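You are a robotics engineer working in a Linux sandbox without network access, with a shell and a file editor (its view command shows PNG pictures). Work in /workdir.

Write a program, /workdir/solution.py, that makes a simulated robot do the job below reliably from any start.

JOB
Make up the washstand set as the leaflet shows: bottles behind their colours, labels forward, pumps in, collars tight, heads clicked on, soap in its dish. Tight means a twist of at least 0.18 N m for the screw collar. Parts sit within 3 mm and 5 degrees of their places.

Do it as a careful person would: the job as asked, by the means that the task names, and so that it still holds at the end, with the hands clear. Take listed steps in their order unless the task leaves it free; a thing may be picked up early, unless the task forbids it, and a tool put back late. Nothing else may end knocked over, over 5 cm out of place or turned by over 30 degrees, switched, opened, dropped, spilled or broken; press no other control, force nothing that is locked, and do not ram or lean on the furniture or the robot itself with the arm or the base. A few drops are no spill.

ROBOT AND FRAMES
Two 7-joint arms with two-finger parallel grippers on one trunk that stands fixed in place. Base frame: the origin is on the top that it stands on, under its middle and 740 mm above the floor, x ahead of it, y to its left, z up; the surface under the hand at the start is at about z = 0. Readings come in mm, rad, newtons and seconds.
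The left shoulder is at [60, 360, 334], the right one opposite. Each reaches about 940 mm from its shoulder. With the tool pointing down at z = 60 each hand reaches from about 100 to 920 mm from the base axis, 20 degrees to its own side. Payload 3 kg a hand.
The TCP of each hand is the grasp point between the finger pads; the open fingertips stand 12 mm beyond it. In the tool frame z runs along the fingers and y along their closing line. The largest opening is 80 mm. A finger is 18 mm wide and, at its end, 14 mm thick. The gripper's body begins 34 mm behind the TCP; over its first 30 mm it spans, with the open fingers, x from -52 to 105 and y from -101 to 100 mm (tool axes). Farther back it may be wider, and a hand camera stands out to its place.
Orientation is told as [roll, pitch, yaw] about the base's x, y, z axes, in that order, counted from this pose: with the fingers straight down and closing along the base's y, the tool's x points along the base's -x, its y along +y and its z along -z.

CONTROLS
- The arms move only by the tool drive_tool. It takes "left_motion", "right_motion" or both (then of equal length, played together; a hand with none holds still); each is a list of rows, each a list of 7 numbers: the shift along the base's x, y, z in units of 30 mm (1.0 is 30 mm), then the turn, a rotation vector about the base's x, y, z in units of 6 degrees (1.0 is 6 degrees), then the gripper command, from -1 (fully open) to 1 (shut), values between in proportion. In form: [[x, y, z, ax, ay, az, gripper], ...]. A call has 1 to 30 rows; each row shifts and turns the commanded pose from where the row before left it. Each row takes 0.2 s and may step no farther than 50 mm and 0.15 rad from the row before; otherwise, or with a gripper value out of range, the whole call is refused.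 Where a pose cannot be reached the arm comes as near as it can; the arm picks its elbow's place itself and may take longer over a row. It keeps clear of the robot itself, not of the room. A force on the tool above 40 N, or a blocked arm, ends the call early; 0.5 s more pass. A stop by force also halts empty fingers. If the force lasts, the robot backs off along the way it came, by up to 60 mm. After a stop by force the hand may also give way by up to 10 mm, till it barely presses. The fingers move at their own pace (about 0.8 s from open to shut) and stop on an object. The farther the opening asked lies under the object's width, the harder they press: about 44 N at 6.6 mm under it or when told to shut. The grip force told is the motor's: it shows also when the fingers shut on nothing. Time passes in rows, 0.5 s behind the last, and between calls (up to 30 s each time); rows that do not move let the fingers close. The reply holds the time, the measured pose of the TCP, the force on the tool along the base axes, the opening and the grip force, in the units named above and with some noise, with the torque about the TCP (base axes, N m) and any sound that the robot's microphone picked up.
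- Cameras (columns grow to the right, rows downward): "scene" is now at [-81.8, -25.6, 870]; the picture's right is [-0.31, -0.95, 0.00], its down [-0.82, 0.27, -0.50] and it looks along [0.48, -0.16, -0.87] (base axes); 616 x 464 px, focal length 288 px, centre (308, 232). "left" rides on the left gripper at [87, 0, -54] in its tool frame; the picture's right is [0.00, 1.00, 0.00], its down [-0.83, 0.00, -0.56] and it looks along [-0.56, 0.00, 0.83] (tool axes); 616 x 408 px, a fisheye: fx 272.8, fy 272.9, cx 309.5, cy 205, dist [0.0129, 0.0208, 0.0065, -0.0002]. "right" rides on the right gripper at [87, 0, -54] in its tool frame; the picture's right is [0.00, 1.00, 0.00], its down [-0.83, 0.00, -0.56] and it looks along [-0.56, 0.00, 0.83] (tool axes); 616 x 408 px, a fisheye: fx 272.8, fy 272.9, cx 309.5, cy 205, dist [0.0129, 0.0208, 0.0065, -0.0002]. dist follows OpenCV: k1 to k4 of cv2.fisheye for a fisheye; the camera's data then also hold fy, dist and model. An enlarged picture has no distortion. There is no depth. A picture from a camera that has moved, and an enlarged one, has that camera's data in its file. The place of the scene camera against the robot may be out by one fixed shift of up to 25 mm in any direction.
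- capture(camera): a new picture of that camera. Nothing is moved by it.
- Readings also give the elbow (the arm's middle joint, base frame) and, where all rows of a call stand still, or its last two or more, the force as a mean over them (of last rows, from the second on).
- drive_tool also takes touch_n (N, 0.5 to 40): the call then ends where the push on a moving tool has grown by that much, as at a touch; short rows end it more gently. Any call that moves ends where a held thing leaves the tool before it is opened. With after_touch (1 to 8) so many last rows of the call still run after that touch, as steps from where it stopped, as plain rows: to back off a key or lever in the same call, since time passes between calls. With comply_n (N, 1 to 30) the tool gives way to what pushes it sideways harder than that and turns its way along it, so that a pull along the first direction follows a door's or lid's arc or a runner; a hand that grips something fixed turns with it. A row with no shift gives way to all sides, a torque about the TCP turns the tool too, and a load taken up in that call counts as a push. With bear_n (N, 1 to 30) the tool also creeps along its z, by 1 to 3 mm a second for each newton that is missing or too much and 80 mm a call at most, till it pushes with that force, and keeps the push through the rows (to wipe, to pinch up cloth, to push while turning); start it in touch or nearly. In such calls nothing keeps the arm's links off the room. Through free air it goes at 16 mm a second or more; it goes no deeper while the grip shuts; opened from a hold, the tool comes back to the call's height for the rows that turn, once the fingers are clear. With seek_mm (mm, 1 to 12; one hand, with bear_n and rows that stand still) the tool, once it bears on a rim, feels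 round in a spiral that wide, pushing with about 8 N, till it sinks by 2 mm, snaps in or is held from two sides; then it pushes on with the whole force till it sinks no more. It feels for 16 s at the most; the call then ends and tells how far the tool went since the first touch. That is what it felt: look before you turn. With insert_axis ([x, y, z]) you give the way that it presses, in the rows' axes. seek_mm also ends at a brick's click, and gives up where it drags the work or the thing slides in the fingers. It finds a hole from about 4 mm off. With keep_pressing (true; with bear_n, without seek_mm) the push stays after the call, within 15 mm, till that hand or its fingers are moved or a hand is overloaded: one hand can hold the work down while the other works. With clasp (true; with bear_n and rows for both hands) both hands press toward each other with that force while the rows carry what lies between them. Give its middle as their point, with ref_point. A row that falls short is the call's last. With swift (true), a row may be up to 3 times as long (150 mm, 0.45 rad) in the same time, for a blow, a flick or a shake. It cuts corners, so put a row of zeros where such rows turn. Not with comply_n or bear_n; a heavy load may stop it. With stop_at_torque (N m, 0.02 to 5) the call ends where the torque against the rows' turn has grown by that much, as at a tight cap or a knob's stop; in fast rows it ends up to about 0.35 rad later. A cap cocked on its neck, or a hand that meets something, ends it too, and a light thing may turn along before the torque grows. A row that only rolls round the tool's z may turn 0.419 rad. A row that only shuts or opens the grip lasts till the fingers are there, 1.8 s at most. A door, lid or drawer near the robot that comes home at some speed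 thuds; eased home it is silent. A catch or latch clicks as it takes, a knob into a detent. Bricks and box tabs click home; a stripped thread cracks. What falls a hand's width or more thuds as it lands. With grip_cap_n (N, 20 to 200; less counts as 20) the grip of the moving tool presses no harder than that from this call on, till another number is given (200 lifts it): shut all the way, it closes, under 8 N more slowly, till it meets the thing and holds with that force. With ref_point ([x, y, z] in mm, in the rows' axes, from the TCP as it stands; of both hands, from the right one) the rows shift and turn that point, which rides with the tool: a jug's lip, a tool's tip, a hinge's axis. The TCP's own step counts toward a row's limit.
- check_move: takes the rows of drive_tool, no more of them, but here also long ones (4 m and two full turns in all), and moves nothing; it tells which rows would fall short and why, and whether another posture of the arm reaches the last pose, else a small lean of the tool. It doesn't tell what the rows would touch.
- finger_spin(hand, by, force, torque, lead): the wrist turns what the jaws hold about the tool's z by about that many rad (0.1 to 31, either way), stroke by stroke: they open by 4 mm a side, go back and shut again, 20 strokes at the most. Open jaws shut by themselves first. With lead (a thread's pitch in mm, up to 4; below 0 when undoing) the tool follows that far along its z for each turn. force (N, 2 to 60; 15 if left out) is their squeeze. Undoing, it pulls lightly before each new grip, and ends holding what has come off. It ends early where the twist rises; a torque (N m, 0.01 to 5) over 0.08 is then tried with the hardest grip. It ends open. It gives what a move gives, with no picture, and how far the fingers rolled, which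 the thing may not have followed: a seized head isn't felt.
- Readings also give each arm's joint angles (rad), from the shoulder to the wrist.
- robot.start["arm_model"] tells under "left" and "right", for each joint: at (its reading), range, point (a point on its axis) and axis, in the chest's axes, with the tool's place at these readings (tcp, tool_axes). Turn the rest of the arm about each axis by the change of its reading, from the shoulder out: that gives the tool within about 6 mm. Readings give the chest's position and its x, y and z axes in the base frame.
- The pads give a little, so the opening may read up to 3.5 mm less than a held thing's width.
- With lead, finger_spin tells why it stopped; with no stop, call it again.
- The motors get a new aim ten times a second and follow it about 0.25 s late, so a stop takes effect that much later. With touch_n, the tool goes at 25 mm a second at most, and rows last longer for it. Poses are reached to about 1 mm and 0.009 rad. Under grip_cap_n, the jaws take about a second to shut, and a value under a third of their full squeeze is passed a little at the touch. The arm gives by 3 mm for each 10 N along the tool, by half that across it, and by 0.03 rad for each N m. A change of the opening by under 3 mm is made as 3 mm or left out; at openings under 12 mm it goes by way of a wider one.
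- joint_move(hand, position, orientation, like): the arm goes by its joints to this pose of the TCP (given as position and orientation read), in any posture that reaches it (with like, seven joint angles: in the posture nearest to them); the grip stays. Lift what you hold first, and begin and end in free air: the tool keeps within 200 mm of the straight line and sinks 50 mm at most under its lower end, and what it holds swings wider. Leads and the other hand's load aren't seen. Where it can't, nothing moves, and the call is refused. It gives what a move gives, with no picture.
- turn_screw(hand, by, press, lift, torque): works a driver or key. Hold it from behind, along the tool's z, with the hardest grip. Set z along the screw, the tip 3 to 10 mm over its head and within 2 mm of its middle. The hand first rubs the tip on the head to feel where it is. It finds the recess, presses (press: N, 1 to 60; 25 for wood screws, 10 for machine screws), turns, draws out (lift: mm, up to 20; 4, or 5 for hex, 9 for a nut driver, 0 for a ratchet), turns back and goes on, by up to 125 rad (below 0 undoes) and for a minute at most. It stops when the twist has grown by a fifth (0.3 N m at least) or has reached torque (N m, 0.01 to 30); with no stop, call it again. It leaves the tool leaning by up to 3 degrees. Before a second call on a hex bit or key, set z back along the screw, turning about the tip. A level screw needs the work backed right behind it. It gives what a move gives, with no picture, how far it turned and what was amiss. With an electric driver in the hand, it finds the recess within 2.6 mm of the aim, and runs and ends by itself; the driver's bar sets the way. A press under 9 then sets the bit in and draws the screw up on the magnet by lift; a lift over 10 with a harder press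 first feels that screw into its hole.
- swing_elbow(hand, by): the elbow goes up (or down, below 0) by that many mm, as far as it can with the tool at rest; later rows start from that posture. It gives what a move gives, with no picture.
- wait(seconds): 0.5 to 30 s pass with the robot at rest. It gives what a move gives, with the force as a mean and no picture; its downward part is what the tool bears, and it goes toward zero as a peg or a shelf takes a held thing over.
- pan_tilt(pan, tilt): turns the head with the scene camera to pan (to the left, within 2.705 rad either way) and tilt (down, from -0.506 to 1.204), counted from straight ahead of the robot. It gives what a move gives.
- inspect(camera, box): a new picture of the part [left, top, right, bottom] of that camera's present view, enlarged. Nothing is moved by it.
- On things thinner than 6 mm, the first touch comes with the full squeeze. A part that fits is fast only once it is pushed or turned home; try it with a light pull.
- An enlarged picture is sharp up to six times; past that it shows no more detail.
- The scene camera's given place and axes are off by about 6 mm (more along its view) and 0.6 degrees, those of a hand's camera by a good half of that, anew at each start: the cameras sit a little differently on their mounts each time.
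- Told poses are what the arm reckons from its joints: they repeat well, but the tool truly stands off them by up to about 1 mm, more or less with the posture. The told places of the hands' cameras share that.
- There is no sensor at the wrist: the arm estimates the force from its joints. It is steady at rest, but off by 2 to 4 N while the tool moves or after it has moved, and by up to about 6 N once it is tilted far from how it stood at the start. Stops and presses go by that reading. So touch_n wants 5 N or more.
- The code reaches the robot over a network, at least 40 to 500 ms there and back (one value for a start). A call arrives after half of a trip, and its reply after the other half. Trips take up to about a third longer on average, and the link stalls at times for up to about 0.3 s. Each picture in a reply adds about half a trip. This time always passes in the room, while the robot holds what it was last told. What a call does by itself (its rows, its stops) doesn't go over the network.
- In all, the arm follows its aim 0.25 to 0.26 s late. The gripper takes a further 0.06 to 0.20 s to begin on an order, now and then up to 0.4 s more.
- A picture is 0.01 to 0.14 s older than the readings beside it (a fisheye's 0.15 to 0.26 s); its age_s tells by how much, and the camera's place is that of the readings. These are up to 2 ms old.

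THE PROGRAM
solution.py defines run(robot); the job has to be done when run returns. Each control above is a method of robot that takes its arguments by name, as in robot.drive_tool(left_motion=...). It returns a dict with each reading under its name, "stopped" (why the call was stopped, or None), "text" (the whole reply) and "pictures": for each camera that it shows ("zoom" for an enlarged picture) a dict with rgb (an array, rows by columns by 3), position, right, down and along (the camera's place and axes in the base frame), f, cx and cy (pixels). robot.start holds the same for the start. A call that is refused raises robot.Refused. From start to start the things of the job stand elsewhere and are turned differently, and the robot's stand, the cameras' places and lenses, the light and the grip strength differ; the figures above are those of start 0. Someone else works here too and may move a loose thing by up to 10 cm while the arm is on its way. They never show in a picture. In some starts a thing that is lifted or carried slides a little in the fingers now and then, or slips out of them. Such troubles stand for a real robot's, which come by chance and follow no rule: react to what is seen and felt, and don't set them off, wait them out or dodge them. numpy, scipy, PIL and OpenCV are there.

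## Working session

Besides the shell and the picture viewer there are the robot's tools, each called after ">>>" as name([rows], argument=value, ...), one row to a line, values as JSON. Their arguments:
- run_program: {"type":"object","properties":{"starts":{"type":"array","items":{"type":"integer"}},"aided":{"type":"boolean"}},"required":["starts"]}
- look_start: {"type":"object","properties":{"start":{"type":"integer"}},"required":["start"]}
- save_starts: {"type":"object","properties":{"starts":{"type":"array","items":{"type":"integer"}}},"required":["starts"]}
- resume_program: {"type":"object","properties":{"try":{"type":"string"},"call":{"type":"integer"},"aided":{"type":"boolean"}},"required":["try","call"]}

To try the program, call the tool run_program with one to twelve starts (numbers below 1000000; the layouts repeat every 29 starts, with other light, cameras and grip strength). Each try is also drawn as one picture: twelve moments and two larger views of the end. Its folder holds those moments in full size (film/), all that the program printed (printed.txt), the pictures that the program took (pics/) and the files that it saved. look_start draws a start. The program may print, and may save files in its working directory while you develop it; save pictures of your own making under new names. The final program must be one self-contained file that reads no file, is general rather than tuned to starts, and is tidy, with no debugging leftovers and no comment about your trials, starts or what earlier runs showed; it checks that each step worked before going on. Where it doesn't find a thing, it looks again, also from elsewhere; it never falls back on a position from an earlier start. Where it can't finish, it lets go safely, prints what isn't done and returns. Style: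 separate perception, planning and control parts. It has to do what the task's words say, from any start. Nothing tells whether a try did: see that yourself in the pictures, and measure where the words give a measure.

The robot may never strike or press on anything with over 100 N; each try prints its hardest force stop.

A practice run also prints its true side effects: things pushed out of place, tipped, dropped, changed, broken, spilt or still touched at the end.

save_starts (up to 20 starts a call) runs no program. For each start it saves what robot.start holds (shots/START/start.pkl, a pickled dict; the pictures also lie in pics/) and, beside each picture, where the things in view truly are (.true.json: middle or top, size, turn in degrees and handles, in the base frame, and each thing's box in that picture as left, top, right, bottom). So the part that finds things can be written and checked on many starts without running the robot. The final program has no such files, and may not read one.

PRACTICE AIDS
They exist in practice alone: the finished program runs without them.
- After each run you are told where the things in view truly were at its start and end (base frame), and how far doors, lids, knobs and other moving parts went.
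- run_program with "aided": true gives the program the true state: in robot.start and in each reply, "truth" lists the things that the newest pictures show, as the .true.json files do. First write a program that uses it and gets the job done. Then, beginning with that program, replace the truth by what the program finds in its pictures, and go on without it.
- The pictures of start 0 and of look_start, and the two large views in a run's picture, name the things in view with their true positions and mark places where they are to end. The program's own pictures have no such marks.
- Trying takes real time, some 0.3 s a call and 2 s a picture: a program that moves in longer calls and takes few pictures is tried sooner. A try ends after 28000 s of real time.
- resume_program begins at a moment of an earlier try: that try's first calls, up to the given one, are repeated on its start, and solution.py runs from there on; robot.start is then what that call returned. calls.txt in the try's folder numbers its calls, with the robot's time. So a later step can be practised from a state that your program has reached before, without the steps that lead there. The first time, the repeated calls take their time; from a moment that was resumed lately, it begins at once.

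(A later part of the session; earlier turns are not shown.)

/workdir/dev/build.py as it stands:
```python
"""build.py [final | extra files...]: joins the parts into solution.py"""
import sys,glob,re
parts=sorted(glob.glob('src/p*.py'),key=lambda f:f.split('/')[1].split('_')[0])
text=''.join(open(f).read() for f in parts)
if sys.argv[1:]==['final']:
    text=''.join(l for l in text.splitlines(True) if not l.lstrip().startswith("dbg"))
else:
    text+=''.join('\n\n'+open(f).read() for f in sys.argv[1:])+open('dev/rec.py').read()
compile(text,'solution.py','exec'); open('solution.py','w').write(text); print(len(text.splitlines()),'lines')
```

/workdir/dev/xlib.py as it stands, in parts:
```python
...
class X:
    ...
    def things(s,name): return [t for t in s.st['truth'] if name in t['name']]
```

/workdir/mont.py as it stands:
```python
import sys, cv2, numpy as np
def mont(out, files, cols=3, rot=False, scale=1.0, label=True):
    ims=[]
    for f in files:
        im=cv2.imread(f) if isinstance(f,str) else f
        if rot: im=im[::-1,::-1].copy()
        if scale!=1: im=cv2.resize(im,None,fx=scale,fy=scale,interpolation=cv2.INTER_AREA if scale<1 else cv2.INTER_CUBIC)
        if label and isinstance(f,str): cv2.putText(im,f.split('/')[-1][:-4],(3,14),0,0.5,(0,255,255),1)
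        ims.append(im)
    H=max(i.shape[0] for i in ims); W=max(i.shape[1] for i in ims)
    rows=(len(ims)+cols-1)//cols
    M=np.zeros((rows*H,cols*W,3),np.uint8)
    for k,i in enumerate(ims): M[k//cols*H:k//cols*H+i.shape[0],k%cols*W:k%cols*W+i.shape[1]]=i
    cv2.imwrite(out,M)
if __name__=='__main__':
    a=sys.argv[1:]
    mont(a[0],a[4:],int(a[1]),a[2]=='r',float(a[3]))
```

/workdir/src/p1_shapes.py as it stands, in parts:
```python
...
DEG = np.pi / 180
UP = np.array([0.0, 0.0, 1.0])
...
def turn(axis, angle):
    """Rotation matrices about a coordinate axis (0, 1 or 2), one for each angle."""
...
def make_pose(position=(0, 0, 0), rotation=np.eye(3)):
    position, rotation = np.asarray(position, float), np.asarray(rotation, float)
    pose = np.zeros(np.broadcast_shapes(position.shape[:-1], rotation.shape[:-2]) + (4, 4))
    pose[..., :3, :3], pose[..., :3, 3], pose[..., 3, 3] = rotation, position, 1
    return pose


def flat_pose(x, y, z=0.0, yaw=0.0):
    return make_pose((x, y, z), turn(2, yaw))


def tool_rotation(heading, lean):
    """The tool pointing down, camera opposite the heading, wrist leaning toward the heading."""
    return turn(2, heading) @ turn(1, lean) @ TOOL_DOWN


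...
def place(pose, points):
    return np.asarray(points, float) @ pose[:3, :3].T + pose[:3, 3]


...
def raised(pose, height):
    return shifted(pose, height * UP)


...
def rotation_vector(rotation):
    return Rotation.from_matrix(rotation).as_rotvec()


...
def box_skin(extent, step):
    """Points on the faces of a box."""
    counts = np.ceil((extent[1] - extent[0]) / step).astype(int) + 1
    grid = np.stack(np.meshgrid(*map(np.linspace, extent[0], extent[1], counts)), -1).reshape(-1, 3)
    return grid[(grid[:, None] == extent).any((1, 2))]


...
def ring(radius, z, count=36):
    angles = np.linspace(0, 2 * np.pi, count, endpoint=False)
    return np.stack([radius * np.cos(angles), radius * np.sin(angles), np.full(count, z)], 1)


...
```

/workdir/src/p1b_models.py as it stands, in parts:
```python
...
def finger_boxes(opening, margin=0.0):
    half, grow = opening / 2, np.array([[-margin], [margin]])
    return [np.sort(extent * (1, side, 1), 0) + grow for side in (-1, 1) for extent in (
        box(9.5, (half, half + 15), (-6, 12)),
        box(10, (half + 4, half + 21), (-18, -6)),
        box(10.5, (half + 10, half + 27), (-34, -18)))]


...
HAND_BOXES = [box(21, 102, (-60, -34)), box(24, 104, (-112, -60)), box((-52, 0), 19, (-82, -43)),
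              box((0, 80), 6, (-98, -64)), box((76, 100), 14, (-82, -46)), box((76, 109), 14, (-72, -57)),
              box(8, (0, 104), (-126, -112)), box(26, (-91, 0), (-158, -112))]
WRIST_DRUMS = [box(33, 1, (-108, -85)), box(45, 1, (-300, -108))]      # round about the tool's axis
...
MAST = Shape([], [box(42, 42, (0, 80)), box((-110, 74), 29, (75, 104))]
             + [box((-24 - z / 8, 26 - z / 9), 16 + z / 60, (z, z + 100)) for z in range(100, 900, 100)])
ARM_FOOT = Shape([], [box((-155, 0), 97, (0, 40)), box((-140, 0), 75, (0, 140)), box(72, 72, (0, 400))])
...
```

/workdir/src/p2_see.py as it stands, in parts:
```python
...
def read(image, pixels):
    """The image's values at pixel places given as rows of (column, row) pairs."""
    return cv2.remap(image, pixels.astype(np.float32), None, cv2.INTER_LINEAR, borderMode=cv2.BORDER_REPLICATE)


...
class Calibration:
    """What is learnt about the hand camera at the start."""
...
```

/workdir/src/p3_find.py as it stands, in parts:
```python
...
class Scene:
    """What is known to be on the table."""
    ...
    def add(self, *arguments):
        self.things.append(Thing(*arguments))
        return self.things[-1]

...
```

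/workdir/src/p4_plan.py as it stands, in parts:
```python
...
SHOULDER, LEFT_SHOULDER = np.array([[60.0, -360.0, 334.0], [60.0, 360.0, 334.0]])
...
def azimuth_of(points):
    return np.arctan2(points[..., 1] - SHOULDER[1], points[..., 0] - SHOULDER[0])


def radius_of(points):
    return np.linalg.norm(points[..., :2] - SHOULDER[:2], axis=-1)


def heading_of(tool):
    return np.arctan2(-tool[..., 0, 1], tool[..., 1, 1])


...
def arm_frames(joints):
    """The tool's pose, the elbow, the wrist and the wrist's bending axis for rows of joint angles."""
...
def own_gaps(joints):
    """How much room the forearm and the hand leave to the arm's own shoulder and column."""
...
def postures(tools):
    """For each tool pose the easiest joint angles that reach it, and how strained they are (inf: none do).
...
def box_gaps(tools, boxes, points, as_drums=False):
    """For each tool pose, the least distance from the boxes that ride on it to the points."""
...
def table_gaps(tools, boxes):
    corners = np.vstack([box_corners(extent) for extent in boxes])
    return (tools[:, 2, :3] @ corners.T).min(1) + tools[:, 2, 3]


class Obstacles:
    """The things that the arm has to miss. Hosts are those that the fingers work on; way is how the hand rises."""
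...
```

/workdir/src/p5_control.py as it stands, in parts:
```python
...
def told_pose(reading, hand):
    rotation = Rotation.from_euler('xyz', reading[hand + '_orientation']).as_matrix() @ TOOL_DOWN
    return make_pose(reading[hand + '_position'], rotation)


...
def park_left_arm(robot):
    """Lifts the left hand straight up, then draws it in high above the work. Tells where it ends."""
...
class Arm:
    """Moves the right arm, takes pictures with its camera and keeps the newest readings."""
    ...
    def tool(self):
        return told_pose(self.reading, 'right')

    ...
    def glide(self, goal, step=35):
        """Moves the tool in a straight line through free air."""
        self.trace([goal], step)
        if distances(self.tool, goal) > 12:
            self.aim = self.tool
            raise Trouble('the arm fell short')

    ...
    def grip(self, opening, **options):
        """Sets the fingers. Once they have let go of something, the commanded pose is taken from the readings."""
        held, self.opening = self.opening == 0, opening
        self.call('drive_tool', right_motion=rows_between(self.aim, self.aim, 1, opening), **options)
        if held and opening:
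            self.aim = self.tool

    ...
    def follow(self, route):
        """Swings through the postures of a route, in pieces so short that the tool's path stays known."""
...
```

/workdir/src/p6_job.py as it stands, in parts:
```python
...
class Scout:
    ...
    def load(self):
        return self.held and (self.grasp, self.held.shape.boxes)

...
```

```bash
cd /workdir && cat dev/probe.py | head -50; echo ----; cat dev/y1.py | head -40; echo; sed -n '532,536p' runs/016_start0/calls.txt | cut -c1-200; sed -n '417,423p' runs/016_start6/calls.txt | cut -c1-200; python3 - <<'E'
import pickle
L=pickle.load(open('runs/016_start0/log.pkl','rb'))
for i in (533,534,485,486):
    n,k,r=L[i]; print(i,n,{a:(b if a!='right_motion' else (len(b),b[0])) for a,b in k.items()}, list((r.get('pictures') or {})), r['right_position'], r['right_force'], bool(r.get('truth')))
print(L[486][2]['text'][-700:])
E
```

```text
def true_pose(t):
    n=t['name']; x,y,z=t['centre']; a=t['yaw']*DEG
    if 'pump head' in n: return flat_pose(x-11.5*np.sin(a),y+11.5*np.cos(a),z-12,a)
    if 'insert' in n: return flat_pose(x,y,z+35.5,a)
    return flat_pose(x,y,t['foot_top_z'][0],a)
def true_things(ts):
    out=[]
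    for t in ts:
        n=t['name']; T=true_pose(t)
        if 'caddy' in n: out.append(Thing('caddy',CADDY,T,'pale'))
        elif 'bottle' in n: out.append(Thing(n.split()[0]+' bottle',BOTTLE,T,n.split()[0],BOTTLES))
        elif 'insert' in n: out.append(Thing('pump',INSERT,T,'pale',INSERTS))
        elif 'collar' in n: out.append(Thing('collar',COLLAR,T,'black',COLLARS))
        elif 'pump head' in n: out.append(Thing('head',HEAD,T,'black',HEADS))
        elif 'soap' in n: out.append(Thing('soap',SOAP,T,'pink',SOAPS))
        elif 'leaflet' in n: out+=[Thing('leaflet',LEAFLET,T),Thing('wall',WALL,T)]
    ins=[t for t in out if t.kind is INSERTS]
    if len(ins)==3: out.append(Thing('stand',STAND,flat_pose(*np.mean([t.pose[:2,3] for t in ins],0),0,yaw_of(ins[0].pose))))
    return out
def run(robot):
    park_left_arm(robot); w=Washstand(robot); arm=w.arm
    arm.glide(raised(arm.tool, max(0, 380 - arm.tool[2, 3])))
    seen={}
    for tool in survey_poses():
        w.travel(tool,80)
        for t in arm.reading['truth']: seen[t['name'],tuple(t['centre'])]=t
    w.scene.things+=true_things(seen.values()); things=w.scene.things; body=Obstacles(things[:2]); res=[]
    for part in [t for t in things if t.kind and t.kind is not INSERTS]:
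        g=grasps_of(part.kind,True); c=grasp_costs(Obstacles(things,[part]),g,part.pose,PICK_PLAY,{0,HOVER})+g.costs
        if not(radius_of(part.middle)<300 or np.linalg.norm(part.middle[:2])<190): continue
        order=[i for i in np.argsort(c) if np.isfinite(c[i])]; done=[]
        for i in order:
            if len(done)>=4: break
            if any(angle_between(g.poses[i],g.poses[j])<25*DEG for j in done): continue
            done.append(i); T=part.pose@g.poses[i]; op=min(80,g.widths[i]+PICK_PLAY)
            two=np.array([raised(T,HOVER),T]); q,st=postures(two)
            gaps=[Obstacles([b]).clearance(raised(two,0),q,op) for b in things[:2]]
            try:
                w.travel(two[0],op); r=robot.check_move(right_motion=rows_between(arm.aim,T,11,op)); out=' | '.join(l for l in r['text'].split('\n') if not l.startswith(('t:','left_','right_','chest','head pan','right joints','left joints')))[:330]
            except Trouble as e: out='TROUBLE '+str(e)[:60]
            res.append((part.name,two,q,op,out))
            print(part.name,'r',round(radius_of(part.middle)),'c',round(c[i],1),'q',q[1],'mast',gaps[0].round(),'foot',gaps[1].round(),out,file=open('probe.txt','a'))
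    import pickle; pickle.dump(res,open('probe.pkl','wb'))
QUIET=True
----
def station(az,lean,r=330,z=380):
    return make_pose(SHOULDER*(1,1,0)+(r*np.cos(az*DEG),r*np.sin(az*DEG),z),tool_rotation(az*DEG,lean*DEG))
def run(robot):
    park_left_arm(robot)
    arm=Arm(robot,Calibration())
    arm.glide(make_pose((*arm.tool[:2,3],max(380,arm.tool[2,3])),arm.tool[:3,:3]))
    k=0
    for az in (-62,-18,26,70):
        for lean in ((21,2) if k%2==0 else (2,21)):
            q,s=postures(station(az,lean)[None]); arm.follow([arm.joints,q[0]]); arm.capture()
        k+=1
    C=[t for t in _REC.truth if 'caddy' in t['name']] or [t for t in robot.start['truth'] if 'caddy' in t['name']]
    C=np.array(C[0]['centre']); a=azimuth_of(C)
    for h,l,d in ((100,0,390),(35,25,400),(-35,0,380),(-100,15,400)):
        T=view_poses(C,d,[a+h*DEG],[l*DEG]); q,s=postures(T)
        if np.isfinite(s[0]): arm.follow([arm.joints,q[0]]); arm.zoom(C[None],170)

532 1061.9 s drive_tool
533 1063.0 s drive_tool
534 1065.5 s drive_tool
535 1066.8 s drive_tool
536 1068.0 s drive_tool
417 932.5 s inspect
418 939.3 s joint_move
419 941.1 s drive_tool
420 942.8 s drive_tool
421 946.0 s drive_tool
422 949.7 s drive_tool
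423 955.4 s drive_tool
533 drive_tool {'right_motion': (2, [-0.02609704557985803, 0.005593293299821766, -0.007479493021025974, 0.0, 0.0, 0.0, 1.0])} [] [456.3, -188.8, 194.1] [0.5, -1.2, -0.4] True
534 drive_tool {'right_motion': (14, [0.0, 0.0, -0.08205128205128205, 0.0, 0.0, 0.0, 1.0]), 'touch_n': 7} [] [456.1, -188.7, 178.8] [1.0, -0.1, -0.6] True
485 drive_tool {'right_motion': (20, [-0.00013538024948107514, -0.0014428503283896857, -0.03859649122807018, 0.0010041832550245293, -0.0010061936325822622, 0.0010041832550245296, 1.0]), 'touch_n': 30} [] [404.9, -249.7, 187.2] [1.8, -0.9, 0.4] True
486 drive_tool {'right_motion': (25, [0.0, 0.0, 0.0, 0.0, 0.0, 0.0, 1.0]), 'bear_n': 30, 'insert_axis': [0, 0, -1]} [] [406.4, -249.1, 182.6] [-6.9, -1.2, 29.6] True
eft_grip_width: 80.0
left_grip_force: 0.0
left_joint angles: [0.578, -0.384, 0.073, 1.477, 0.031, 2.049, 0.66]
left_elbow: [22.0, 377.9, 657.8]
right_position: [406.4, -249.1, 182.6]
right_orientation: [0.002, -0.005, 0.0]
right_force: [-6.9, -1.2, 29.6]
right_mean force: [-6.17, -0.82, 27.73]
right_torque: [-0.13, 0.26, -0.01]
right_grip_width: 0.0
right_grip_force: 0.0
right_joint angles: [0.297, -0.283, 0.014, 2.829, 0.007, 0.592, 0.305]
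right_elbow: [51.1, -361.9, 660.0]
right joints allow a turn about the tool's z of: [1.92, -4.712]
chest position: [-0.0, 0.0, 334.0]
chest axes: [[1.0, 0.0, 0.0004], [0.0, 1.0, -0.0003], [-0.0004, 0.0003, 1.0]]
head pan, tilt: [-0.316, 1.045]
heard: snap
```

```bash
cd /workdir && cat > dev/z1.py <<'E'
def say(tag,r):
    p=np.array(r['right_position']); hs=[t for t in r.get('truth') or [] if 'pump head' in t['name']]; h=min(hs,key=lambda t:np.linalg.norm(np.array(t['centre'])-p)) if hs else None
    odd=[l for l in r['text'].split('\n') if l.strip() and not l.startswith(('t:','left_','right_','chest','head pan','left joints','right joints','stops so far'))]
    print(tag,r['t'],p,'F',r['right_force'],'M',r['right_torque'],h and (h['centre'],h['foot_top_z'][0],h['yaw'],h['tilt']),' | '.join(odd)[:420]); return 'snap' in r['text']
def circle(radius,n,turns,g=1):
    a=np.linspace(0,2*np.pi*turns,n-1); P=np.vstack([[0,0],radius*np.stack([np.cos(a),np.sin(a)],1),[0,0]])
    return [[float(x/30),float(y/30),0,0,0,0,g] for x,y in np.diff(P,axis=0)]
def run(robot):
    say('start',robot.start); still=[[0,0,0,0,0,0,1]]
    if robot.start['right_grip_width']>3:
        say('seek',robot.drive_tool(right_motion=still*3,bear_n=10,seek_mm=3,insert_axis=[0,0,-1]))
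        say('wait',robot.wait(seconds=1))
        return
    say('touch',robot.drive_tool(right_motion=[[0,0,-.05,0,0,0,1]]*10,touch_n=6))
    for f in (12,18,24,30):
        if say(f'circ{f}',robot.drive_tool(right_motion=circle(1.5,26,2),bear_n=f,insert_axis=[0,0,-1])): break
    say('up',robot.drive_tool(right_motion=[[0,0,.1,0,0,0,1]]*6))
E
python3 dev/build.py dev/z1.py; ls runs/016_start0 | tr '\n' ' '
```

```text
2206 lines
calls.txt dbg.txt film film.png log.pkl pics printed.txt solution.py 
```

>>> resume_program(try="runs/016_start6", call=420, aided=true)

```text
start 6: the program ran to its end; ended at 970 s after 6 calls; force stops 0; side effects: none; picture: runs/017_start6/film.png
truly, at the start (base frame, mm): cement caddy middle [366.0, -91.0, 18.0], turned -33.0 degrees; yellow pump bottle middle [243.0, 93.0, 57.0], turned 62.0 degrees; pump insert middle [570.0, -198.0, 89.0], turned -16.0 degrees; green pump bottle middle [75.0, 140.0, 57.0], turned -41.0 degrees; pump insert middle [627.0, -215.0, 89.0], turned -16.0 degrees; purple pump bottle middle [79.0, -70.0, 57.0], turned -57.0 degrees; pump insert middle [685.0, -231.0, 89.0], turned -16.0 degrees; pink soap cake middle [250.0, -175.0, 12.0], turned 130.0 degrees; screw collar middle [323.0, -281.0, 9.0], turned -73.0 degrees; pump head middle [497.0, -319.0, 20.0], turned 122.0 degrees; screw collar middle [385.0, -317.0, 9.0], turned -17.0 degrees; pump head middle [529.0, -372.0, 20.0], turned 122.0 degrees; screw collar middle [412.0, -504.0, 9.0], turned -46.0 degrees; pump head middle [562.0, -424.0, 20.0], turned 122.0 degrees; washstand set leaflet middle [485.0, 135.0, 133.0], turned -48.0 degrees; peg board middle [519.0, -378.0, 8.0], turned -58.0 degrees
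truly, at the end (base frame, mm): cement caddy middle [366.0, -91.0, 18.0], turned -33.0 degrees; yellow pump bottle middle [319.0, -18.0, 69.0], turned -33.0 degrees; pump insert middle [452.0, -105.0, 89.0], turned 12.0 degrees; green pump bottle middle [385.0, -62.0, 69.0], turned -34.0 degrees; pump insert middle [385.0, -61.0, 89.0], turned 177.0 degrees; purple pump bottle middle [452.0, -105.0, 69.0], turned -35.0 degrees; pump insert middle [318.0, -17.0, 89.0], turned -14.0 degrees; pink soap cake middle [250.0, -175.0, 12.0], turned 130.0 degrees; screw collar middle [452.0, -105.0, 121.0], turned 118.0 degrees; pump head middle [311.0, -27.0, 163.0], turned -33.0 degrees; screw collar middle [385.0, -62.0, 121.0], turned 140.0 degrees; pump head middle [529.0, -372.0, 20.0], turned 122.0 degrees; screw collar middle [319.0, -18.0, 121.0], turned -30.0 degrees; pump head middle [562.0, -424.0, 20.0], turned 122.0 degrees; washstand set leaflet middle [485.0, 135.0, 133.0], turned -48.0 degrees; pump stand middle [627.0, -215.0, 62.0], turned -16.0 degrees
start 942.8 [316.8 -18.5 193.9] F [1.2, 0.2, 1.4] M [-0.1, 0.1, 0.28] ([310.0, -28.0, 166.0], 154.0, -33.0, 0) 
touch 944.7 [316.9 -18.3 189.9] F [1.1, -0.3, 2.0] M [0.03, 0.16, 0.17] ([310.0, -28.0, 166.0], 154.0, -33.0, 0) stopped in row 6 (right hand): the force on the tool changed by as much as was asked; the commanded pose now lies on the row's line, as far along as the tool got
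circ12 950.5 [317.4 -17.8 189.8] F [0.1, -0.9, 12.0] M [-0.05, 0.03, 0.22] ([311.0, -27.0, 166.0], 153.0, -33.0, 0) 
circ18 956.4 [318.  -17.3 189.3] F [-0.2, -1.0, 17.9] M [0.0, 0.2, 0.04] ([311.0, -27.0, 165.0], 153.0, -33.0, 0) 
circ24 962.3 [318.1 -17.2 188.2] F [1.0, -2.4, 24.2] M [0.12, 0.21, 0.08] ([312.0, -27.0, 164.0], 152.0, -33.0, 0) 
circ30 968.2 [318.2 -16.7 187.2] F [0.0, -4.0, 29.5] M [0.11, 0.29, 0.1] ([312.0, -27.0, 163.0], 151.0, -33.0, 0) 
up 970.0 [316.3 -18.7 192.1] F [1.5, 1.4, 0.9] M [-0.01, 0.06, 0.17] ([311.0, -27.0, 163.0], 151.0, -33.0, 1) 
calls 6 pictures 0 cpu 0
```

>>> resume_program(try="runs/016_start0", call=534, aided=true)

```text
start 0: the program ran to its end; ended at 1085 s after 2 calls; force stops 1, the hardest at 42 N; side effects: set head0 is still touched; picture: runs/018_start0/film.png
truly, at the start (base frame, mm): cement caddy middle [432.0, -274.0, 18.0], turned 50.0 degrees; yellow pump bottle middle [255.0, 68.0, 57.0], turned 28.0 degrees; pump insert middle [614.0, -295.0, 89.0], turned -46.0 degrees; green pump bottle middle [140.0, 29.0, 57.0], turned -28.0 degrees; pump insert middle [656.0, -338.0, 89.0], turned -46.0 degrees; purple pump bottle middle [329.0, -16.0, 57.0], turned -161.0 degrees; pump insert middle [698.0, -381.0, 89.0], turned -46.0 degrees; pink soap cake middle [115.0, -130.0, 12.0], turned 127.0 degrees; screw collar middle [402.0, -482.0, 9.0], turned -61.0 degrees; pump head middle [535.0, -356.0, 20.0], turned 24.0 degrees; screw collar middle [458.0, -516.0, 9.0], turned -18.0 degrees; pump head middle [583.0, -405.0, 20.0], turned 138.0 degrees; screw collar middle [487.0, -596.0, 9.0], turned -19.0 degrees; pump head middle [629.0, -447.0, 20.0], turned 138.0 degrees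; washstand set leaflet middle [560.0, 8.0, 133.0], turned -51.0 degrees; peg board middle [575.0, -414.0, 8.0], turned -42.0 degrees
truly, at the end (base frame, mm): cement caddy middle [432.0, -274.0, 18.0], turned 50.0 degrees; yellow pump bottle middle [354.0, -312.0, 69.0], turned 49.0 degrees; pump insert middle [406.0, -251.0, 89.0], turned 129.0 degrees; green pump bottle middle [407.0, -251.0, 69.0], turned 50.0 degrees; pump insert middle [457.0, -189.0, 89.0], turned -168.0 degrees; purple pump bottle middle [457.0, -189.0, 68.0], turned 51.0 degrees; pump insert middle [354.0, -312.0, 89.0], turned 47.0 degrees; pink soap cake middle [115.0, -130.0, 12.0], turned 127.0 degrees; screw collar middle [407.0, -251.0, 121.0], turned 126.0 degrees; pump head middle [466.0, -194.0, 168.0], turned 51.0 degrees; screw collar middle [457.0, -189.0, 121.0], turned 130.0 degrees; pump head middle [415.0, -258.0, 158.0], turned 50.0 degrees; screw collar middle [354.0, -312.0, 121.0], turned -91.0 degrees; pump head middle [363.0, -320.0, 159.0], turned 50.0 degrees; washstand set leaflet middle [560.0, 8.0, 133.0], turned -51.0 degrees; pump stand middle [656.0, -338.0, 62.0], turned -46.0 degrees
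start 1065.5 [ 456.2 -188.7  178.7] F [1.0, -0.1, -0.6] M [0.07, 0.17, 0.04] ([466.0, -196.0, 171.0], 158.0, 52.0, 1) stopped in row 9 (right hand): the force on the tool changed by as much as was asked; the commanded pose now lies on the row's line, as far along as the tool got
seek 1082.8 [ 456.3 -186.4  173.5] F [0.2, -0.3, 5.8] M [-0.1, 0.11, 0.1] ([466.0, -194.0, 168.0], 151.0, 51.0, 12) the right tool went since the first touch: [-0.4, 2.0, -5.2]
wait 1084.5 [ 456.3 -186.3  173.5] F [0.3, -0.2, 5.7] M [-0.1, 0.12, 0.09] ([466.0, -194.0, 168.0], 151.0, 51.0, 12) 
calls 2 pictures 0 cpu 0
```

```bash
cd /workdir && python3 - <<'E'
s=open('dev/z1.py').read(); s=s[:s.index("    say('touch'")]
s+='''    say('touch',robot.drive_tool(right_motion=[[0,0,-.05,0,0,0,1]]*10,touch_n=6))
    say('t38',robot.drive_tool(right_motion=[[0,0,-.04,0,0,0,1]]*22,touch_n=38))
    say('p1.2',robot.drive_tool(right_motion=[[0,0,-.04,0,0,0,1]]*22))
    say('p2.4',robot.drive_tool(right_motion=[[0,0,-.08,0,0,0,1]]*11))
    say('p3.6',robot.drive_tool(right_motion=[[0,0,-.12,0,0,0,1]]*7))
    say('up',robot.drive_tool(right_motion=[[0,0,.1,0,0,0,1]]*6))
    for dz in (-10,-160,100):
        print(robot.check_move(right_motion=[[-4,-10,dz/30,0,0,0,1]])['text'][-600:])
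'''
open('dev/z1.py','w').write(s)
E
python3 dev/build.py dev/z1.py; cat > tmp/v.py <<'E'
exec(open('dev/base.py').read())
foot=place(flat_pose(*SHOULDER[:2]),ARM_FOOT.skin)
for d in ('016_start12','016_start13'):
    L=pickle.load(open(f'runs/{d}/log.pkl','rb')); seen=set()
    for i,(n,k,r) in enumerate(L):
        if isinstance(r,dict) and "robot's body" in r['text']:
            q=np.array(r['right_joint angles']); key=tuple(q.round(1))
            if key in seen: continue
            seen.add(key); T=told_pose(r,'right')[None]; _,el,wr,ax=arm_frames(q[None])
            print(d[4:],i,q,(T[0,:3,3]-SHOULDER*(1,1,0)).round(),'hd',round(heading_of(T[0])/DEG),'tilt',round(np.degrees(np.arccos(-T[0,2,2]))),'w',r['right_grip_width'],'own',own_gaps(q[None]).round(),'fing',box_gaps(T,finger_boxes(r['right_grip_width']),foot).round(),'hand',[int(box_gaps(T,[b],foot)[0]) for b in HAND_BOXES],'drum',box_gaps(T,WRIST_DRUMS,foot,True).round())
E
python3 tmp/v.py
```

```text
2210 lines
start12 69 [-1.14  0.39  1.01  2.84  2.5  -0.49  0.84] [129. -44.  76.] hd 161 tilt 18 w 80.0 own [20.] fing [58.] hand [54, 59, 27, 60, 60, 60, 60, 60] drum [60.]
start12 81 [ 0.22  0.33 -0.8   2.82 -2.62 -0.46 -0.56] [128. -48.  76.] hd 149 tilt 18 w 80.0 own [23.] fing [50.] hand [52, 57, 25, 60, 60, 60, 60, 60] drum [60.]
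start12 86 [ 0.25  0.32 -0.81  2.82 -2.64 -0.47 -0.54] [129. -47.  80.] hd 150 tilt 18 w 80.0 own [24.] fing [50.] hand [52, 58, 26, 60, 60, 60, 60, 60] drum [60.]
start12 109 [ 0.63  0.38 -0.98  2.83 -2.55 -0.46 -0.9 ] [136. -27.  73.] hd 177 tilt 17 w 80.0 own [21.] fing [55.] hand [54, 58, 28, 60, 60, 60, 60, 60] drum [60.]
start12 116 [ 0.67  0.36 -1.01  2.83 -2.58 -0.47 -0.86] [137. -26.  79.] hd 177 tilt 17 w 80.0 own [17.] fing [55.] hand [54, 59, 28, 60, 60, 60, 60, 60] drum [60.]
start12 144 [ 0.7   0.43 -1.06  2.83 -2.52 -0.49 -0.96] [135. -36.  74.] hd 179 tilt 18 w 80.0 own [19.] fing [50.] hand [53, 58, 28, 60, 60, 60, 60, 60] drum [60.]
start12 151 [ 0.72  0.43 -1.08  2.83 -2.53 -0.49 -0.95] [134. -36.  77.] hd 178 tilt 18 w 80.0 own [16.] fing [50.] hand [52, 57, 27, 60, 60, 60, 60, 60] drum [60.]
start13 378 [ 0.35  0.17 -0.67  2.87 -2.77 -0.33 -0.43] [144. -18.  78.] hd 165 tilt 10 w 44.4 own [17.] fing [60.] hand [56, 57, 27, 60, 60, 60, 60, 60] drum [55.]
start13 385 [ 0.92  0.16 -1.25  2.89 -2.72 -0.41 -0.5 ] [144. -18.  96.] hd 165 tilt 10 w 44.4 own [-22.] fing [60.] hand [55, 60, 29, 60, 60, 60, 60, 60] drum [55.]
start13 416 [ 0.47  0.2  -0.81  2.87 -2.73 -0.35 -0.48] [143. -21.  78.] hd 165 tilt 11 w 79.9 own [12.] fing [60.] hand [56, 58, 27, 60, 60, 60, 60, 60] drum [56.]
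start13 423 [ 0.81  0.12 -1.09  2.86 -2.88 -0.42 -0.27] [143. -20. 101.] hd 165 tilt 11 w 79.9 own [-14.] fing [60.] hand [55, 60, 32, 60, 60, 60, 60, 60] drum [56.]
```

>>> resume_program(try="runs/016_start6", call=420, aided=true)

```text
start 6: the program ran to its end; ended at 960 s after 9 calls; force stops 3, the hardest at 44 N; side effects: none; picture: runs/019_start6/film.png
truly, at the start (base frame, mm): cement caddy middle [366.0, -91.0, 18.0], turned -33.0 degrees; yellow pump bottle middle [243.0, 93.0, 57.0], turned 62.0 degrees; pump insert middle [570.0, -198.0, 89.0], turned -16.0 degrees; green pump bottle middle [75.0, 140.0, 57.0], turned -41.0 degrees; pump insert middle [627.0, -215.0, 89.0], turned -16.0 degrees; purple pump bottle middle [79.0, -70.0, 57.0], turned -57.0 degrees; pump insert middle [685.0, -231.0, 89.0], turned -16.0 degrees; pink soap cake middle [250.0, -175.0, 12.0], turned 130.0 degrees; screw collar middle [323.0, -281.0, 9.0], turned -73.0 degrees; pump head middle [497.0, -319.0, 20.0], turned 122.0 degrees; screw collar middle [385.0, -317.0, 9.0], turned -17.0 degrees; pump head middle [529.0, -372.0, 20.0], turned 122.0 degrees; screw collar middle [412.0, -504.0, 9.0], turned -46.0 degrees; pump head middle [562.0, -424.0, 20.0], turned 122.0 degrees; washstand set leaflet middle [485.0, 135.0, 133.0], turned -48.0 degrees; peg board middle [519.0, -378.0, 8.0], turned -58.0 degrees
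truly, at the end (base frame, mm): cement caddy middle [366.0, -91.0, 18.0], turned -33.0 degrees; yellow pump bottle middle [319.0, -18.0, 69.0], turned -33.0 degrees; pump insert middle [452.0, -105.0, 89.0], turned 12.0 degrees; green pump bottle middle [385.0, -62.0, 69.0], turned -34.0 degrees; pump insert middle [385.0, -61.0, 89.0], turned 177.0 degrees; purple pump bottle middle [452.0, -105.0, 69.0], turned -35.0 degrees; pump insert middle [318.0, -17.0, 89.0], turned -14.0 degrees; pink soap cake middle [250.0, -175.0, 12.0], turned 130.0 degrees; screw collar middle [452.0, -105.0, 121.0], turned 118.0 degrees; pump head middle [312.0, -27.0, 158.0], turned -33.0 degrees; screw collar middle [385.0, -62.0, 121.0], turned 140.0 degrees; pump head middle [529.0, -372.0, 20.0], turned 122.0 degrees; screw collar middle [319.0, -18.0, 121.0], turned -30.0 degrees; pump head middle [562.0, -424.0, 20.0], turned 122.0 degrees; washstand set leaflet middle [485.0, 135.0, 133.0], turned -48.0 degrees; pump stand middle [627.0, -215.0, 62.0], turned -16.0 degrees
start 942.8 [316.8 -18.5 193.9] F [1.2, 0.2, 1.4] M [-0.1, 0.1, 0.28] ([310.0, -28.0, 166.0], 154.0, -33.0, 0) 
touch 944.7 [316.9 -18.3 189.9] F [1.1, -0.3, 2.0] M [0.03, 0.16, 0.17] ([310.0, -28.0, 166.0], 154.0, -33.0, 0) stopped in row 6 (right hand): the force on the tool changed by as much as was asked; the commanded pose now lies on the row's line, as far along as the tool got
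t38 949.5 [318.4 -16.1 182.6] F [1.0, 0.7, 5.0] M [-0.3, 0.22, 0.09] ([311.0, -27.0, 158.0], 146.0, -33.0, 1) heard: snap | stopped in row 21 (right hand): the force on the tool changed by as much as was asked; the commanded pose now lies on the row's line, as far along as the tool got
p1.2 953.2 [320.3 -13.2 182.6] F [0.4, 0.6, 3.6] M [-0.33, 0.07, 0.09] ([312.0, -27.0, 158.0], 146.0, -33.0, 1) stopped in row 15 (right hand): the force on the tool passed its limit at 41 N (the readings are from after the stop); the commanded pose is now the measured one
p2.4 955.5 [321.9 -10.9 182.3] F [-1.0, 1.2, 3.7] M [-0.12, -0.01, -0.04] ([312.0, -27.0, 158.0], 146.0, -33.0, 1) stopped in row 9 (right hand): the force on the tool passed its limit at 44 N (the readings are from after the stop); the commanded pose is now the measured one
p3.6 957.3 [322.7  -9.5 182.4] F [0.0, 0.6, 5.5] M [-0.05, 0.01, 0.3] ([312.0, -27.0, 158.0], 146.0, -33.0, 1) stopped in row 6 (right hand): the force on the tool passed its limit at 44 N (the readings are from after the stop); the commanded pose is now the measured one
up 959.2 [322.4  -9.4 199.9] F [0.6, 1.2, 0.8] M [-0.15, 0.04, 0.05] ([312.0, -27.0, 158.0], 146.0, -33.0, 1) 
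right hand would fall short: row 1 (row 1: joint 2, 4 at its end (1 is at the shoulder); short by 124.0 mm and 0.0 rad; no clear posture reaches the last pose from here; it does with the tool turned by [-0.367, 0.367, 0.0] rad about the base axes)
right hand would fall short: row 1 (row 1: joint 4 at its end (1 is at the shoulder); short by 152.0 mm and 0.0 rad; no clear posture reaches the last pose from here)
right hand would fall short: row 1 (row 1: the arm would meet the robot's body; short by 69.0 mm and 0.0 rad; no clear posture reaches the last pose from here; it does with the tool turned by [-0.192, 0.192, 0.0] rad about the base axes)
calls 9 pictures 0 cpu 0
```

```bash
cd /workdir && cat > dev/z2.py <<'E'
QUIET=True
def run(robot):
    import pickle
    park_left_arm(robot); arm=Arm(robot,Calibration()); arm.glide(raised(arm.tool,max(0,380-arm.tool[2,3]))); rng=np.random.default_rng(int(abs(robot.start['right_position'][0])*10)); res=[]
    sc=Scene(); ob=Obstacles(sc); N=6000; tools=[]
    for _ in range(N):
        if rng.random()<.65: a=rng.uniform(-2,2.2); p=SHOULDER*(1,1,0)+rng.uniform(95,230)*turn(2,a)[:,0]
        else: p=rng.uniform(60,190)*turn(2,rng.uniform(-2.2,1.2))[:,0]
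        tools.append(make_pose(p+rng.choice([18,18,70,82,137,200])*UP,tool_rotation(rng.uniform(-np.pi,np.pi),rng.uniform(-.5,.95))))
    tools=np.array(tools); q=[];st=[]
    for i in range(0,N,200): a,b=postures(tools[i:i+200]); q.append(a); st.append(b)
    q=np.vstack(q); ok=np.isfinite(np.concatenate(st)); tools,q=tools[ok],q[ok]; body=ob.all
    g=np.min([box_gaps(tools,finger_boxes(48),body),box_gaps(tools,HAND_BOXES,body),box_gaps(tools,WRIST_DRUMS,body,True)],0); keep=(g>3)&(g<52)&(table_gaps(tools,HAND_BOXES)>2)
    tools,q=tools[keep][:450],q[keep][:450]; order=np.argsort(azimuth_of(tools[:,:3,3])); arm.grip(48)
    for part in np.array_split(order,6):
        az=np.clip(azimuth_of(tools[part,:3,3]).mean(),-1.1,1.1); T=make_pose(place(flat_pose(*SHOULDER[:2],0,az),(330,0,380)),tool_rotation(az,0))
        arm.follow([arm.joints,postures(T[None])[0][0]])
        for i in part:
            T=tools[i]; row=[*((T-arm.aim)[:3,3]/30),*(rotation_vector(T[:3,:3]@arm.aim[:3,:3].T)/6/DEG),-.2]
            try: txt=robot.check_move(right_motion=[[float(v) for v in row]])['text']
            except robot.Refused as e: txt='REF '+str(e)
            res.append((T,q[i],txt))
    pickle.dump(res,open('probe.pkl','wb')); print(len(res),sum('no clear' in r[2] for r in res))
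E
python3 dev/build.py dev/z2.py
```

```text
2212 lines
```

>>> run_program(starts=[12,6])

```text
start 12: the program ran to its end; ended at 134 s after 460 calls; force stops 0; side effects: none; picture: runs/020_start12/film.png
truly, at the start (base frame, mm): cement caddy middle [329.0, -250.0, 18.0], turned 73.0 degrees; yellow pump bottle middle [425.0, 106.0, 57.0], turned -9.0 degrees; pump insert middle [438.0, -499.0, 89.0], turned -90.0 degrees; green pump bottle middle [258.0, 64.0, 57.0], turned -119.0 degrees; pump insert middle [438.0, -559.0, 89.0], turned -90.0 degrees; purple pump bottle middle [350.0, -51.0, 57.0], turned 82.0 degrees; pump insert middle [438.0, -619.0, 89.0], turned -90.0 degrees; pink soap cake middle [17.0, -166.0, 12.0], turned 89.0 degrees; screw collar middle [173.0, -395.0, 9.0], turned -105.0 degrees; pump head middle [305.0, -505.0, 20.0], turned 88.0 degrees; screw collar middle [144.0, -521.0, 9.0], turned -95.0 degrees; pump head middle [302.0, -567.0, 20.0], turned 88.0 degrees; screw collar middle [62.0, -604.0, 9.0], turned -83.0 degrees; pump head middle [300.0, -629.0, 20.0], turned 88.0 degrees; washstand set leaflet middle [599.0, -185.0, 133.0], turned -94.0 degrees; pump stand middle [438.0, -559.0, 62.0], turned -90.0 degrees
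truly, at the end (base frame, mm): cement caddy middle [329.0, -250.0, 18.0], turned 73.0 degrees; yellow pump bottle middle [425.0, 106.0, 57.0], turned -9.0 degrees; pump insert middle [438.0, -499.0, 89.0], turned -90.0 degrees; green pump bottle middle [258.0, 64.0, 57.0], turned -119.0 degrees; purple pump bottle middle [350.0, -51.0, 57.0], turned 82.0 degrees; pink soap cake middle [17.0, -166.0, 12.0], turned 89.0 degrees; screw collar middle [173.0, -395.0, 9.0], turned -105.0 degrees; pump head middle [305.0, -505.0, 20.0], turned 88.0 degrees
450 46
calls 460 pictures 0 cpu 3

start 6: the program ran to its end; ended at 91 s after 460 calls; force stops 0; side effects: none; picture: runs/020_start6/film.png
truly, at the start (base frame, mm): cement caddy middle [366.0, -91.0, 18.0], turned -33.0 degrees; yellow pump bottle middle [243.0, 93.0, 57.0], turned 62.0 degrees; pump insert middle [570.0, -198.0, 89.0], turned -16.0 degrees; green pump bottle middle [75.0, 140.0, 57.0], turned -41.0 degrees; pump insert middle [627.0, -215.0, 89.0], turned -16.0 degrees; purple pump bottle middle [79.0, -70.0, 57.0], turned -57.0 degrees; pump insert middle [685.0, -231.0, 89.0], turned -16.0 degrees; pink soap cake middle [250.0, -175.0, 12.0], turned 130.0 degrees; screw collar middle [323.0, -281.0, 9.0], turned -73.0 degrees; pump head middle [497.0, -319.0, 20.0], turned 122.0 degrees; screw collar middle [385.0, -317.0, 9.0], turned -17.0 degrees; pump head middle [529.0, -372.0, 20.0], turned 122.0 degrees; screw collar middle [412.0, -504.0, 9.0], turned -46.0 degrees; pump head middle [562.0, -424.0, 20.0], turned 122.0 degrees; washstand set leaflet middle [485.0, 135.0, 133.0], turned -48.0 degrees; peg board middle [519.0, -378.0, 8.0], turned -58.0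 degrees
truly, at the end (base frame, mm): cement caddy middle [366.0, -91.0, 18.0], turned -33.0 degrees; yellow pump bottle middle [243.0, 93.0, 57.0], turned 62.0 degrees; pump insert middle [570.0, -198.0, 89.0], turned -16.0 degrees; green pump bottle middle [75.0, 140.0, 57.0], turned -41.0 degrees; pump insert middle [627.0, -215.0, 89.0], turned -16.0 degrees; purple pump bottle middle [79.0, -70.0, 57.0], turned -57.0 degrees; pump insert middle [685.0, -231.0, 89.0], turned -16.0 degrees; pink soap cake middle [250.0, -175.0, 12.0], turned 130.0 degrees; screw collar middle [323.0, -281.0, 9.0], turned -73.0 degrees; pump head middle [497.0, -319.0, 20.0], turned 122.0 degrees; screw collar middle [385.0, -317.0, 9.0], turned -17.0 degrees; pump head middle [529.0, -372.0, 20.0], turned 122.0 degrees; screw collar middle [412.0, -504.0, 9.0], turned -46.0 degrees; pump head middle [562.0, -424.0, 20.0], turned 122.0 degrees; washstand set leaflet middle [485.0, 135.0, 133.0], turned -48.0 degrees
450 53
calls 460 pictures 0 cpu 3
```

```bash
cd /workdir && cat > tmp/v.py <<'E'
exec(open('dev/base.py').read()); import re, collections
R=sum([pickle.load(open(f,'rb')) for f in glob.glob('runs/020_*/probe.pkl')],[])
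print(collections.Counter(re.sub(r'[-\d.]+','#',r[2])[-150:] for r in R).most_common(7))
T=np.array([r[0] for r in R]); q=np.array([r[1] for r in R]); bad=np.array(['no clear' in r[2] for r in R]); sc=Scene()
foot=place(sc.things[1].pose,ARM_FOOT.skin); mast=MAST.skin
def feats(S): return np.stack([box_gaps(T,finger_boxes(48),S)]+[box_gaps(T,[b],S) for b in HAND_BOXES]+[box_gaps(T,WRIST_DRUMS,S,True)],1)
F,M=feats(foot),feats(mast); nearfoot=F.min(1)<M.min(1); own=own_gaps(q)
for name,G,sel in(('foot',F,nearfoot),('mast',M,~nearfoot)):
    print(name,sel.sum(),bad[sel].sum())
    for j,n in enumerate(['fing','body','body2','block','stalk','cam','cam2','cable','knob','drum']):
        s=sel&(G.argmin(1)==j); print(' ',n,'bad',np.sort(G[s&bad,j]).round().astype(int).tolist()[-14:],'ok',np.sort(G[s&~bad,j]).round().astype(int).tolist()[:14],(s&~bad).sum())
pickle.dump((T,q,bad),open('tmp/probe.pkl','wb'))
E
python3 tmp/v.py
```

```text
[('every row is in reach', 437), ('uld fall short: row # (row #: joint #, # at its end (# is at the shoulder); short by # mm and # rad; another posture of the arm reaches the last pose)', 254), ("t hand would fall short: row # (row #: the arm would meet the robot's body; short by # mm and # rad; another posture of the arm reaches the last pose)", 87), ('oulder); short by # mm and # rad; no clear posture reaches the last pose from here; it does with the tool turned by [#, #, #] rad about the base axes)', 63), ("'s body; short by # mm and # rad; no clear posture reaches the last pose from here; it does with the tool turned by [#, #, #] rad about the base axes)", 33), (' would fall short: row # (row #: joint # at its end (# is at the shoulder); short by # mm and # rad; another posture of the arm reaches the last pose)', 22), ('her arm; short by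 # mm and # rad; no clear posture reaches the last pose from here; it does with the tool turned by [#, #, #] rad about the base axes)', 3)]
foot 382 83
  fing bad [8] ok [20, 34, 34, 39, 40, 46, 51] 7
  body bad [11, 11, 12, 12, 13, 13, 14, 14, 15, 17, 20, 24, 26, 27] ok [5, 5, 6, 7, 9, 10, 10, 11, 11, 12, 13, 13, 13, 13] 113
  body2 bad [13, 14, 14, 14, 14, 15, 16, 16, 17, 17, 18, 18, 21, 22] ok [8, 11, 13, 14, 15, 16, 17, 18, 18, 19, 20, 20, 20, 21] 69
  block bad [4, 10, 13, 14, 18, 18, 22] ok [25, 28, 29, 30, 30, 31, 31, 37, 37, 37, 38, 39, 39, 42] 25
  stalk bad [] ok [] 0
  cam bad [4, 6] ok [18, 35, 38, 43, 44, 47, 51, 51, 51] 9
  cam2 bad [11, 11, 11, 15, 16, 16, 17, 18, 19, 19, 21, 23, 25, 26] ok [6, 7, 13, 15, 20, 22, 23, 24, 24, 25, 26, 26, 26, 26] 50
  cable bad [8] ok [] 0
  knob bad [33] ok [23, 27, 28, 35, 38, 38, 48, 49] 8
  drum bad [39, 42] ok [13, 19, 19, 21, 25, 26, 29, 31, 32, 36, 37, 38, 39, 40] 18
mast 518 16
  fing bad [60, 60] ok [3, 3, 3, 4, 5, 5, 6, 6, 7, 7, 7, 8, 9, 10] 68
  body bad [9, 16, 20, 20] ok [3, 4, 5, 6, 6, 6, 6, 6, 7, 8, 8, 8, 8, 9] 122
  body2 bad [28, 48, 58] ok [3, 3, 4, 4, 4, 4, 4, 5, 5, 5, 6, 6, 6, 6] 108
  block bad [] ok [5, 5, 6, 6, 6, 7, 8, 10, 10, 10, 11, 15, 15, 16] 43
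  stalk bad [] ok [4] 1
  cam bad [8] ok [4, 5, 6, 6, 6, 6, 8, 8, 8, 9, 10, 10, 11, 11] 53
  cam2 bad [5, 8, 17, 29, 38] ok [3, 5, 5, 7, 7, 8, 8, 8, 8, 10, 10, 11, 12, 12] 60
  cable bad [] ok [6, 15, 31] 3
  knob bad [16] ok [3, 4, 4, 5, 6, 7, 7, 14, 15, 26, 28, 28, 29, 41] 15
  drum bad [] ok [3, 4, 4, 4, 4, 5, 5, 6, 8, 9, 10, 10, 11, 12] 29
```

```bash
cd /workdir && cat > tmp/v.py <<'E'
exec(open('dev/base.py').read())
from scipy.optimize import minimize
T,q,bad=pickle.load(open('tmp/probe.pkl','rb'))
sel=radius_of(T[:,:3,3])<240; T,q,bad=T[sel],q[sel],bad[sel]
# stuck postures count as on the edge
H=np.vstack([box_skin(b,10) for b in HAND_BOXES]+[ring(45,z,16) for z in range(-230,-105,15)])
P=np.array([place(t,H)-SHOULDER*(1,1,0) for t in T])
rad=np.hypot(P[...,0],P[...,1])
im=np.full((520,1000,3),255,np.uint8)
for i in range(len(T)):
    c=(0,0,255) if bad[i] else (0,150,0); r=np.where(P[i,:,2]<400,rad[i],999); j=r.argmin(); p=P[i,j]
    if r[j]>135: continue
    cv2.circle(im,(int(250-p[1]*1.8),int(260-p[0]*1.8)),3,c,-1); cv2.circle(im,(int(550+(r[j]-60)*5),int(500-p[2]*1.4)),3,c,-1)
for R in(73,100): cv2.circle(im,(250,260),int(R*1.8),(150,150,150)); cv2.line(im,(550+(R-60)*5,0),(550+(R-60)*5,520),(150,150,150))
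for z in(0,100,200,300): cv2.line(im,(520,int(500-z*1.4)),(1000,int(500-z*1.4)),(200,200,200))
cv2.imwrite('tmp/d.png',im)
E
python3 tmp/v.py
```

```text
(no output)
```

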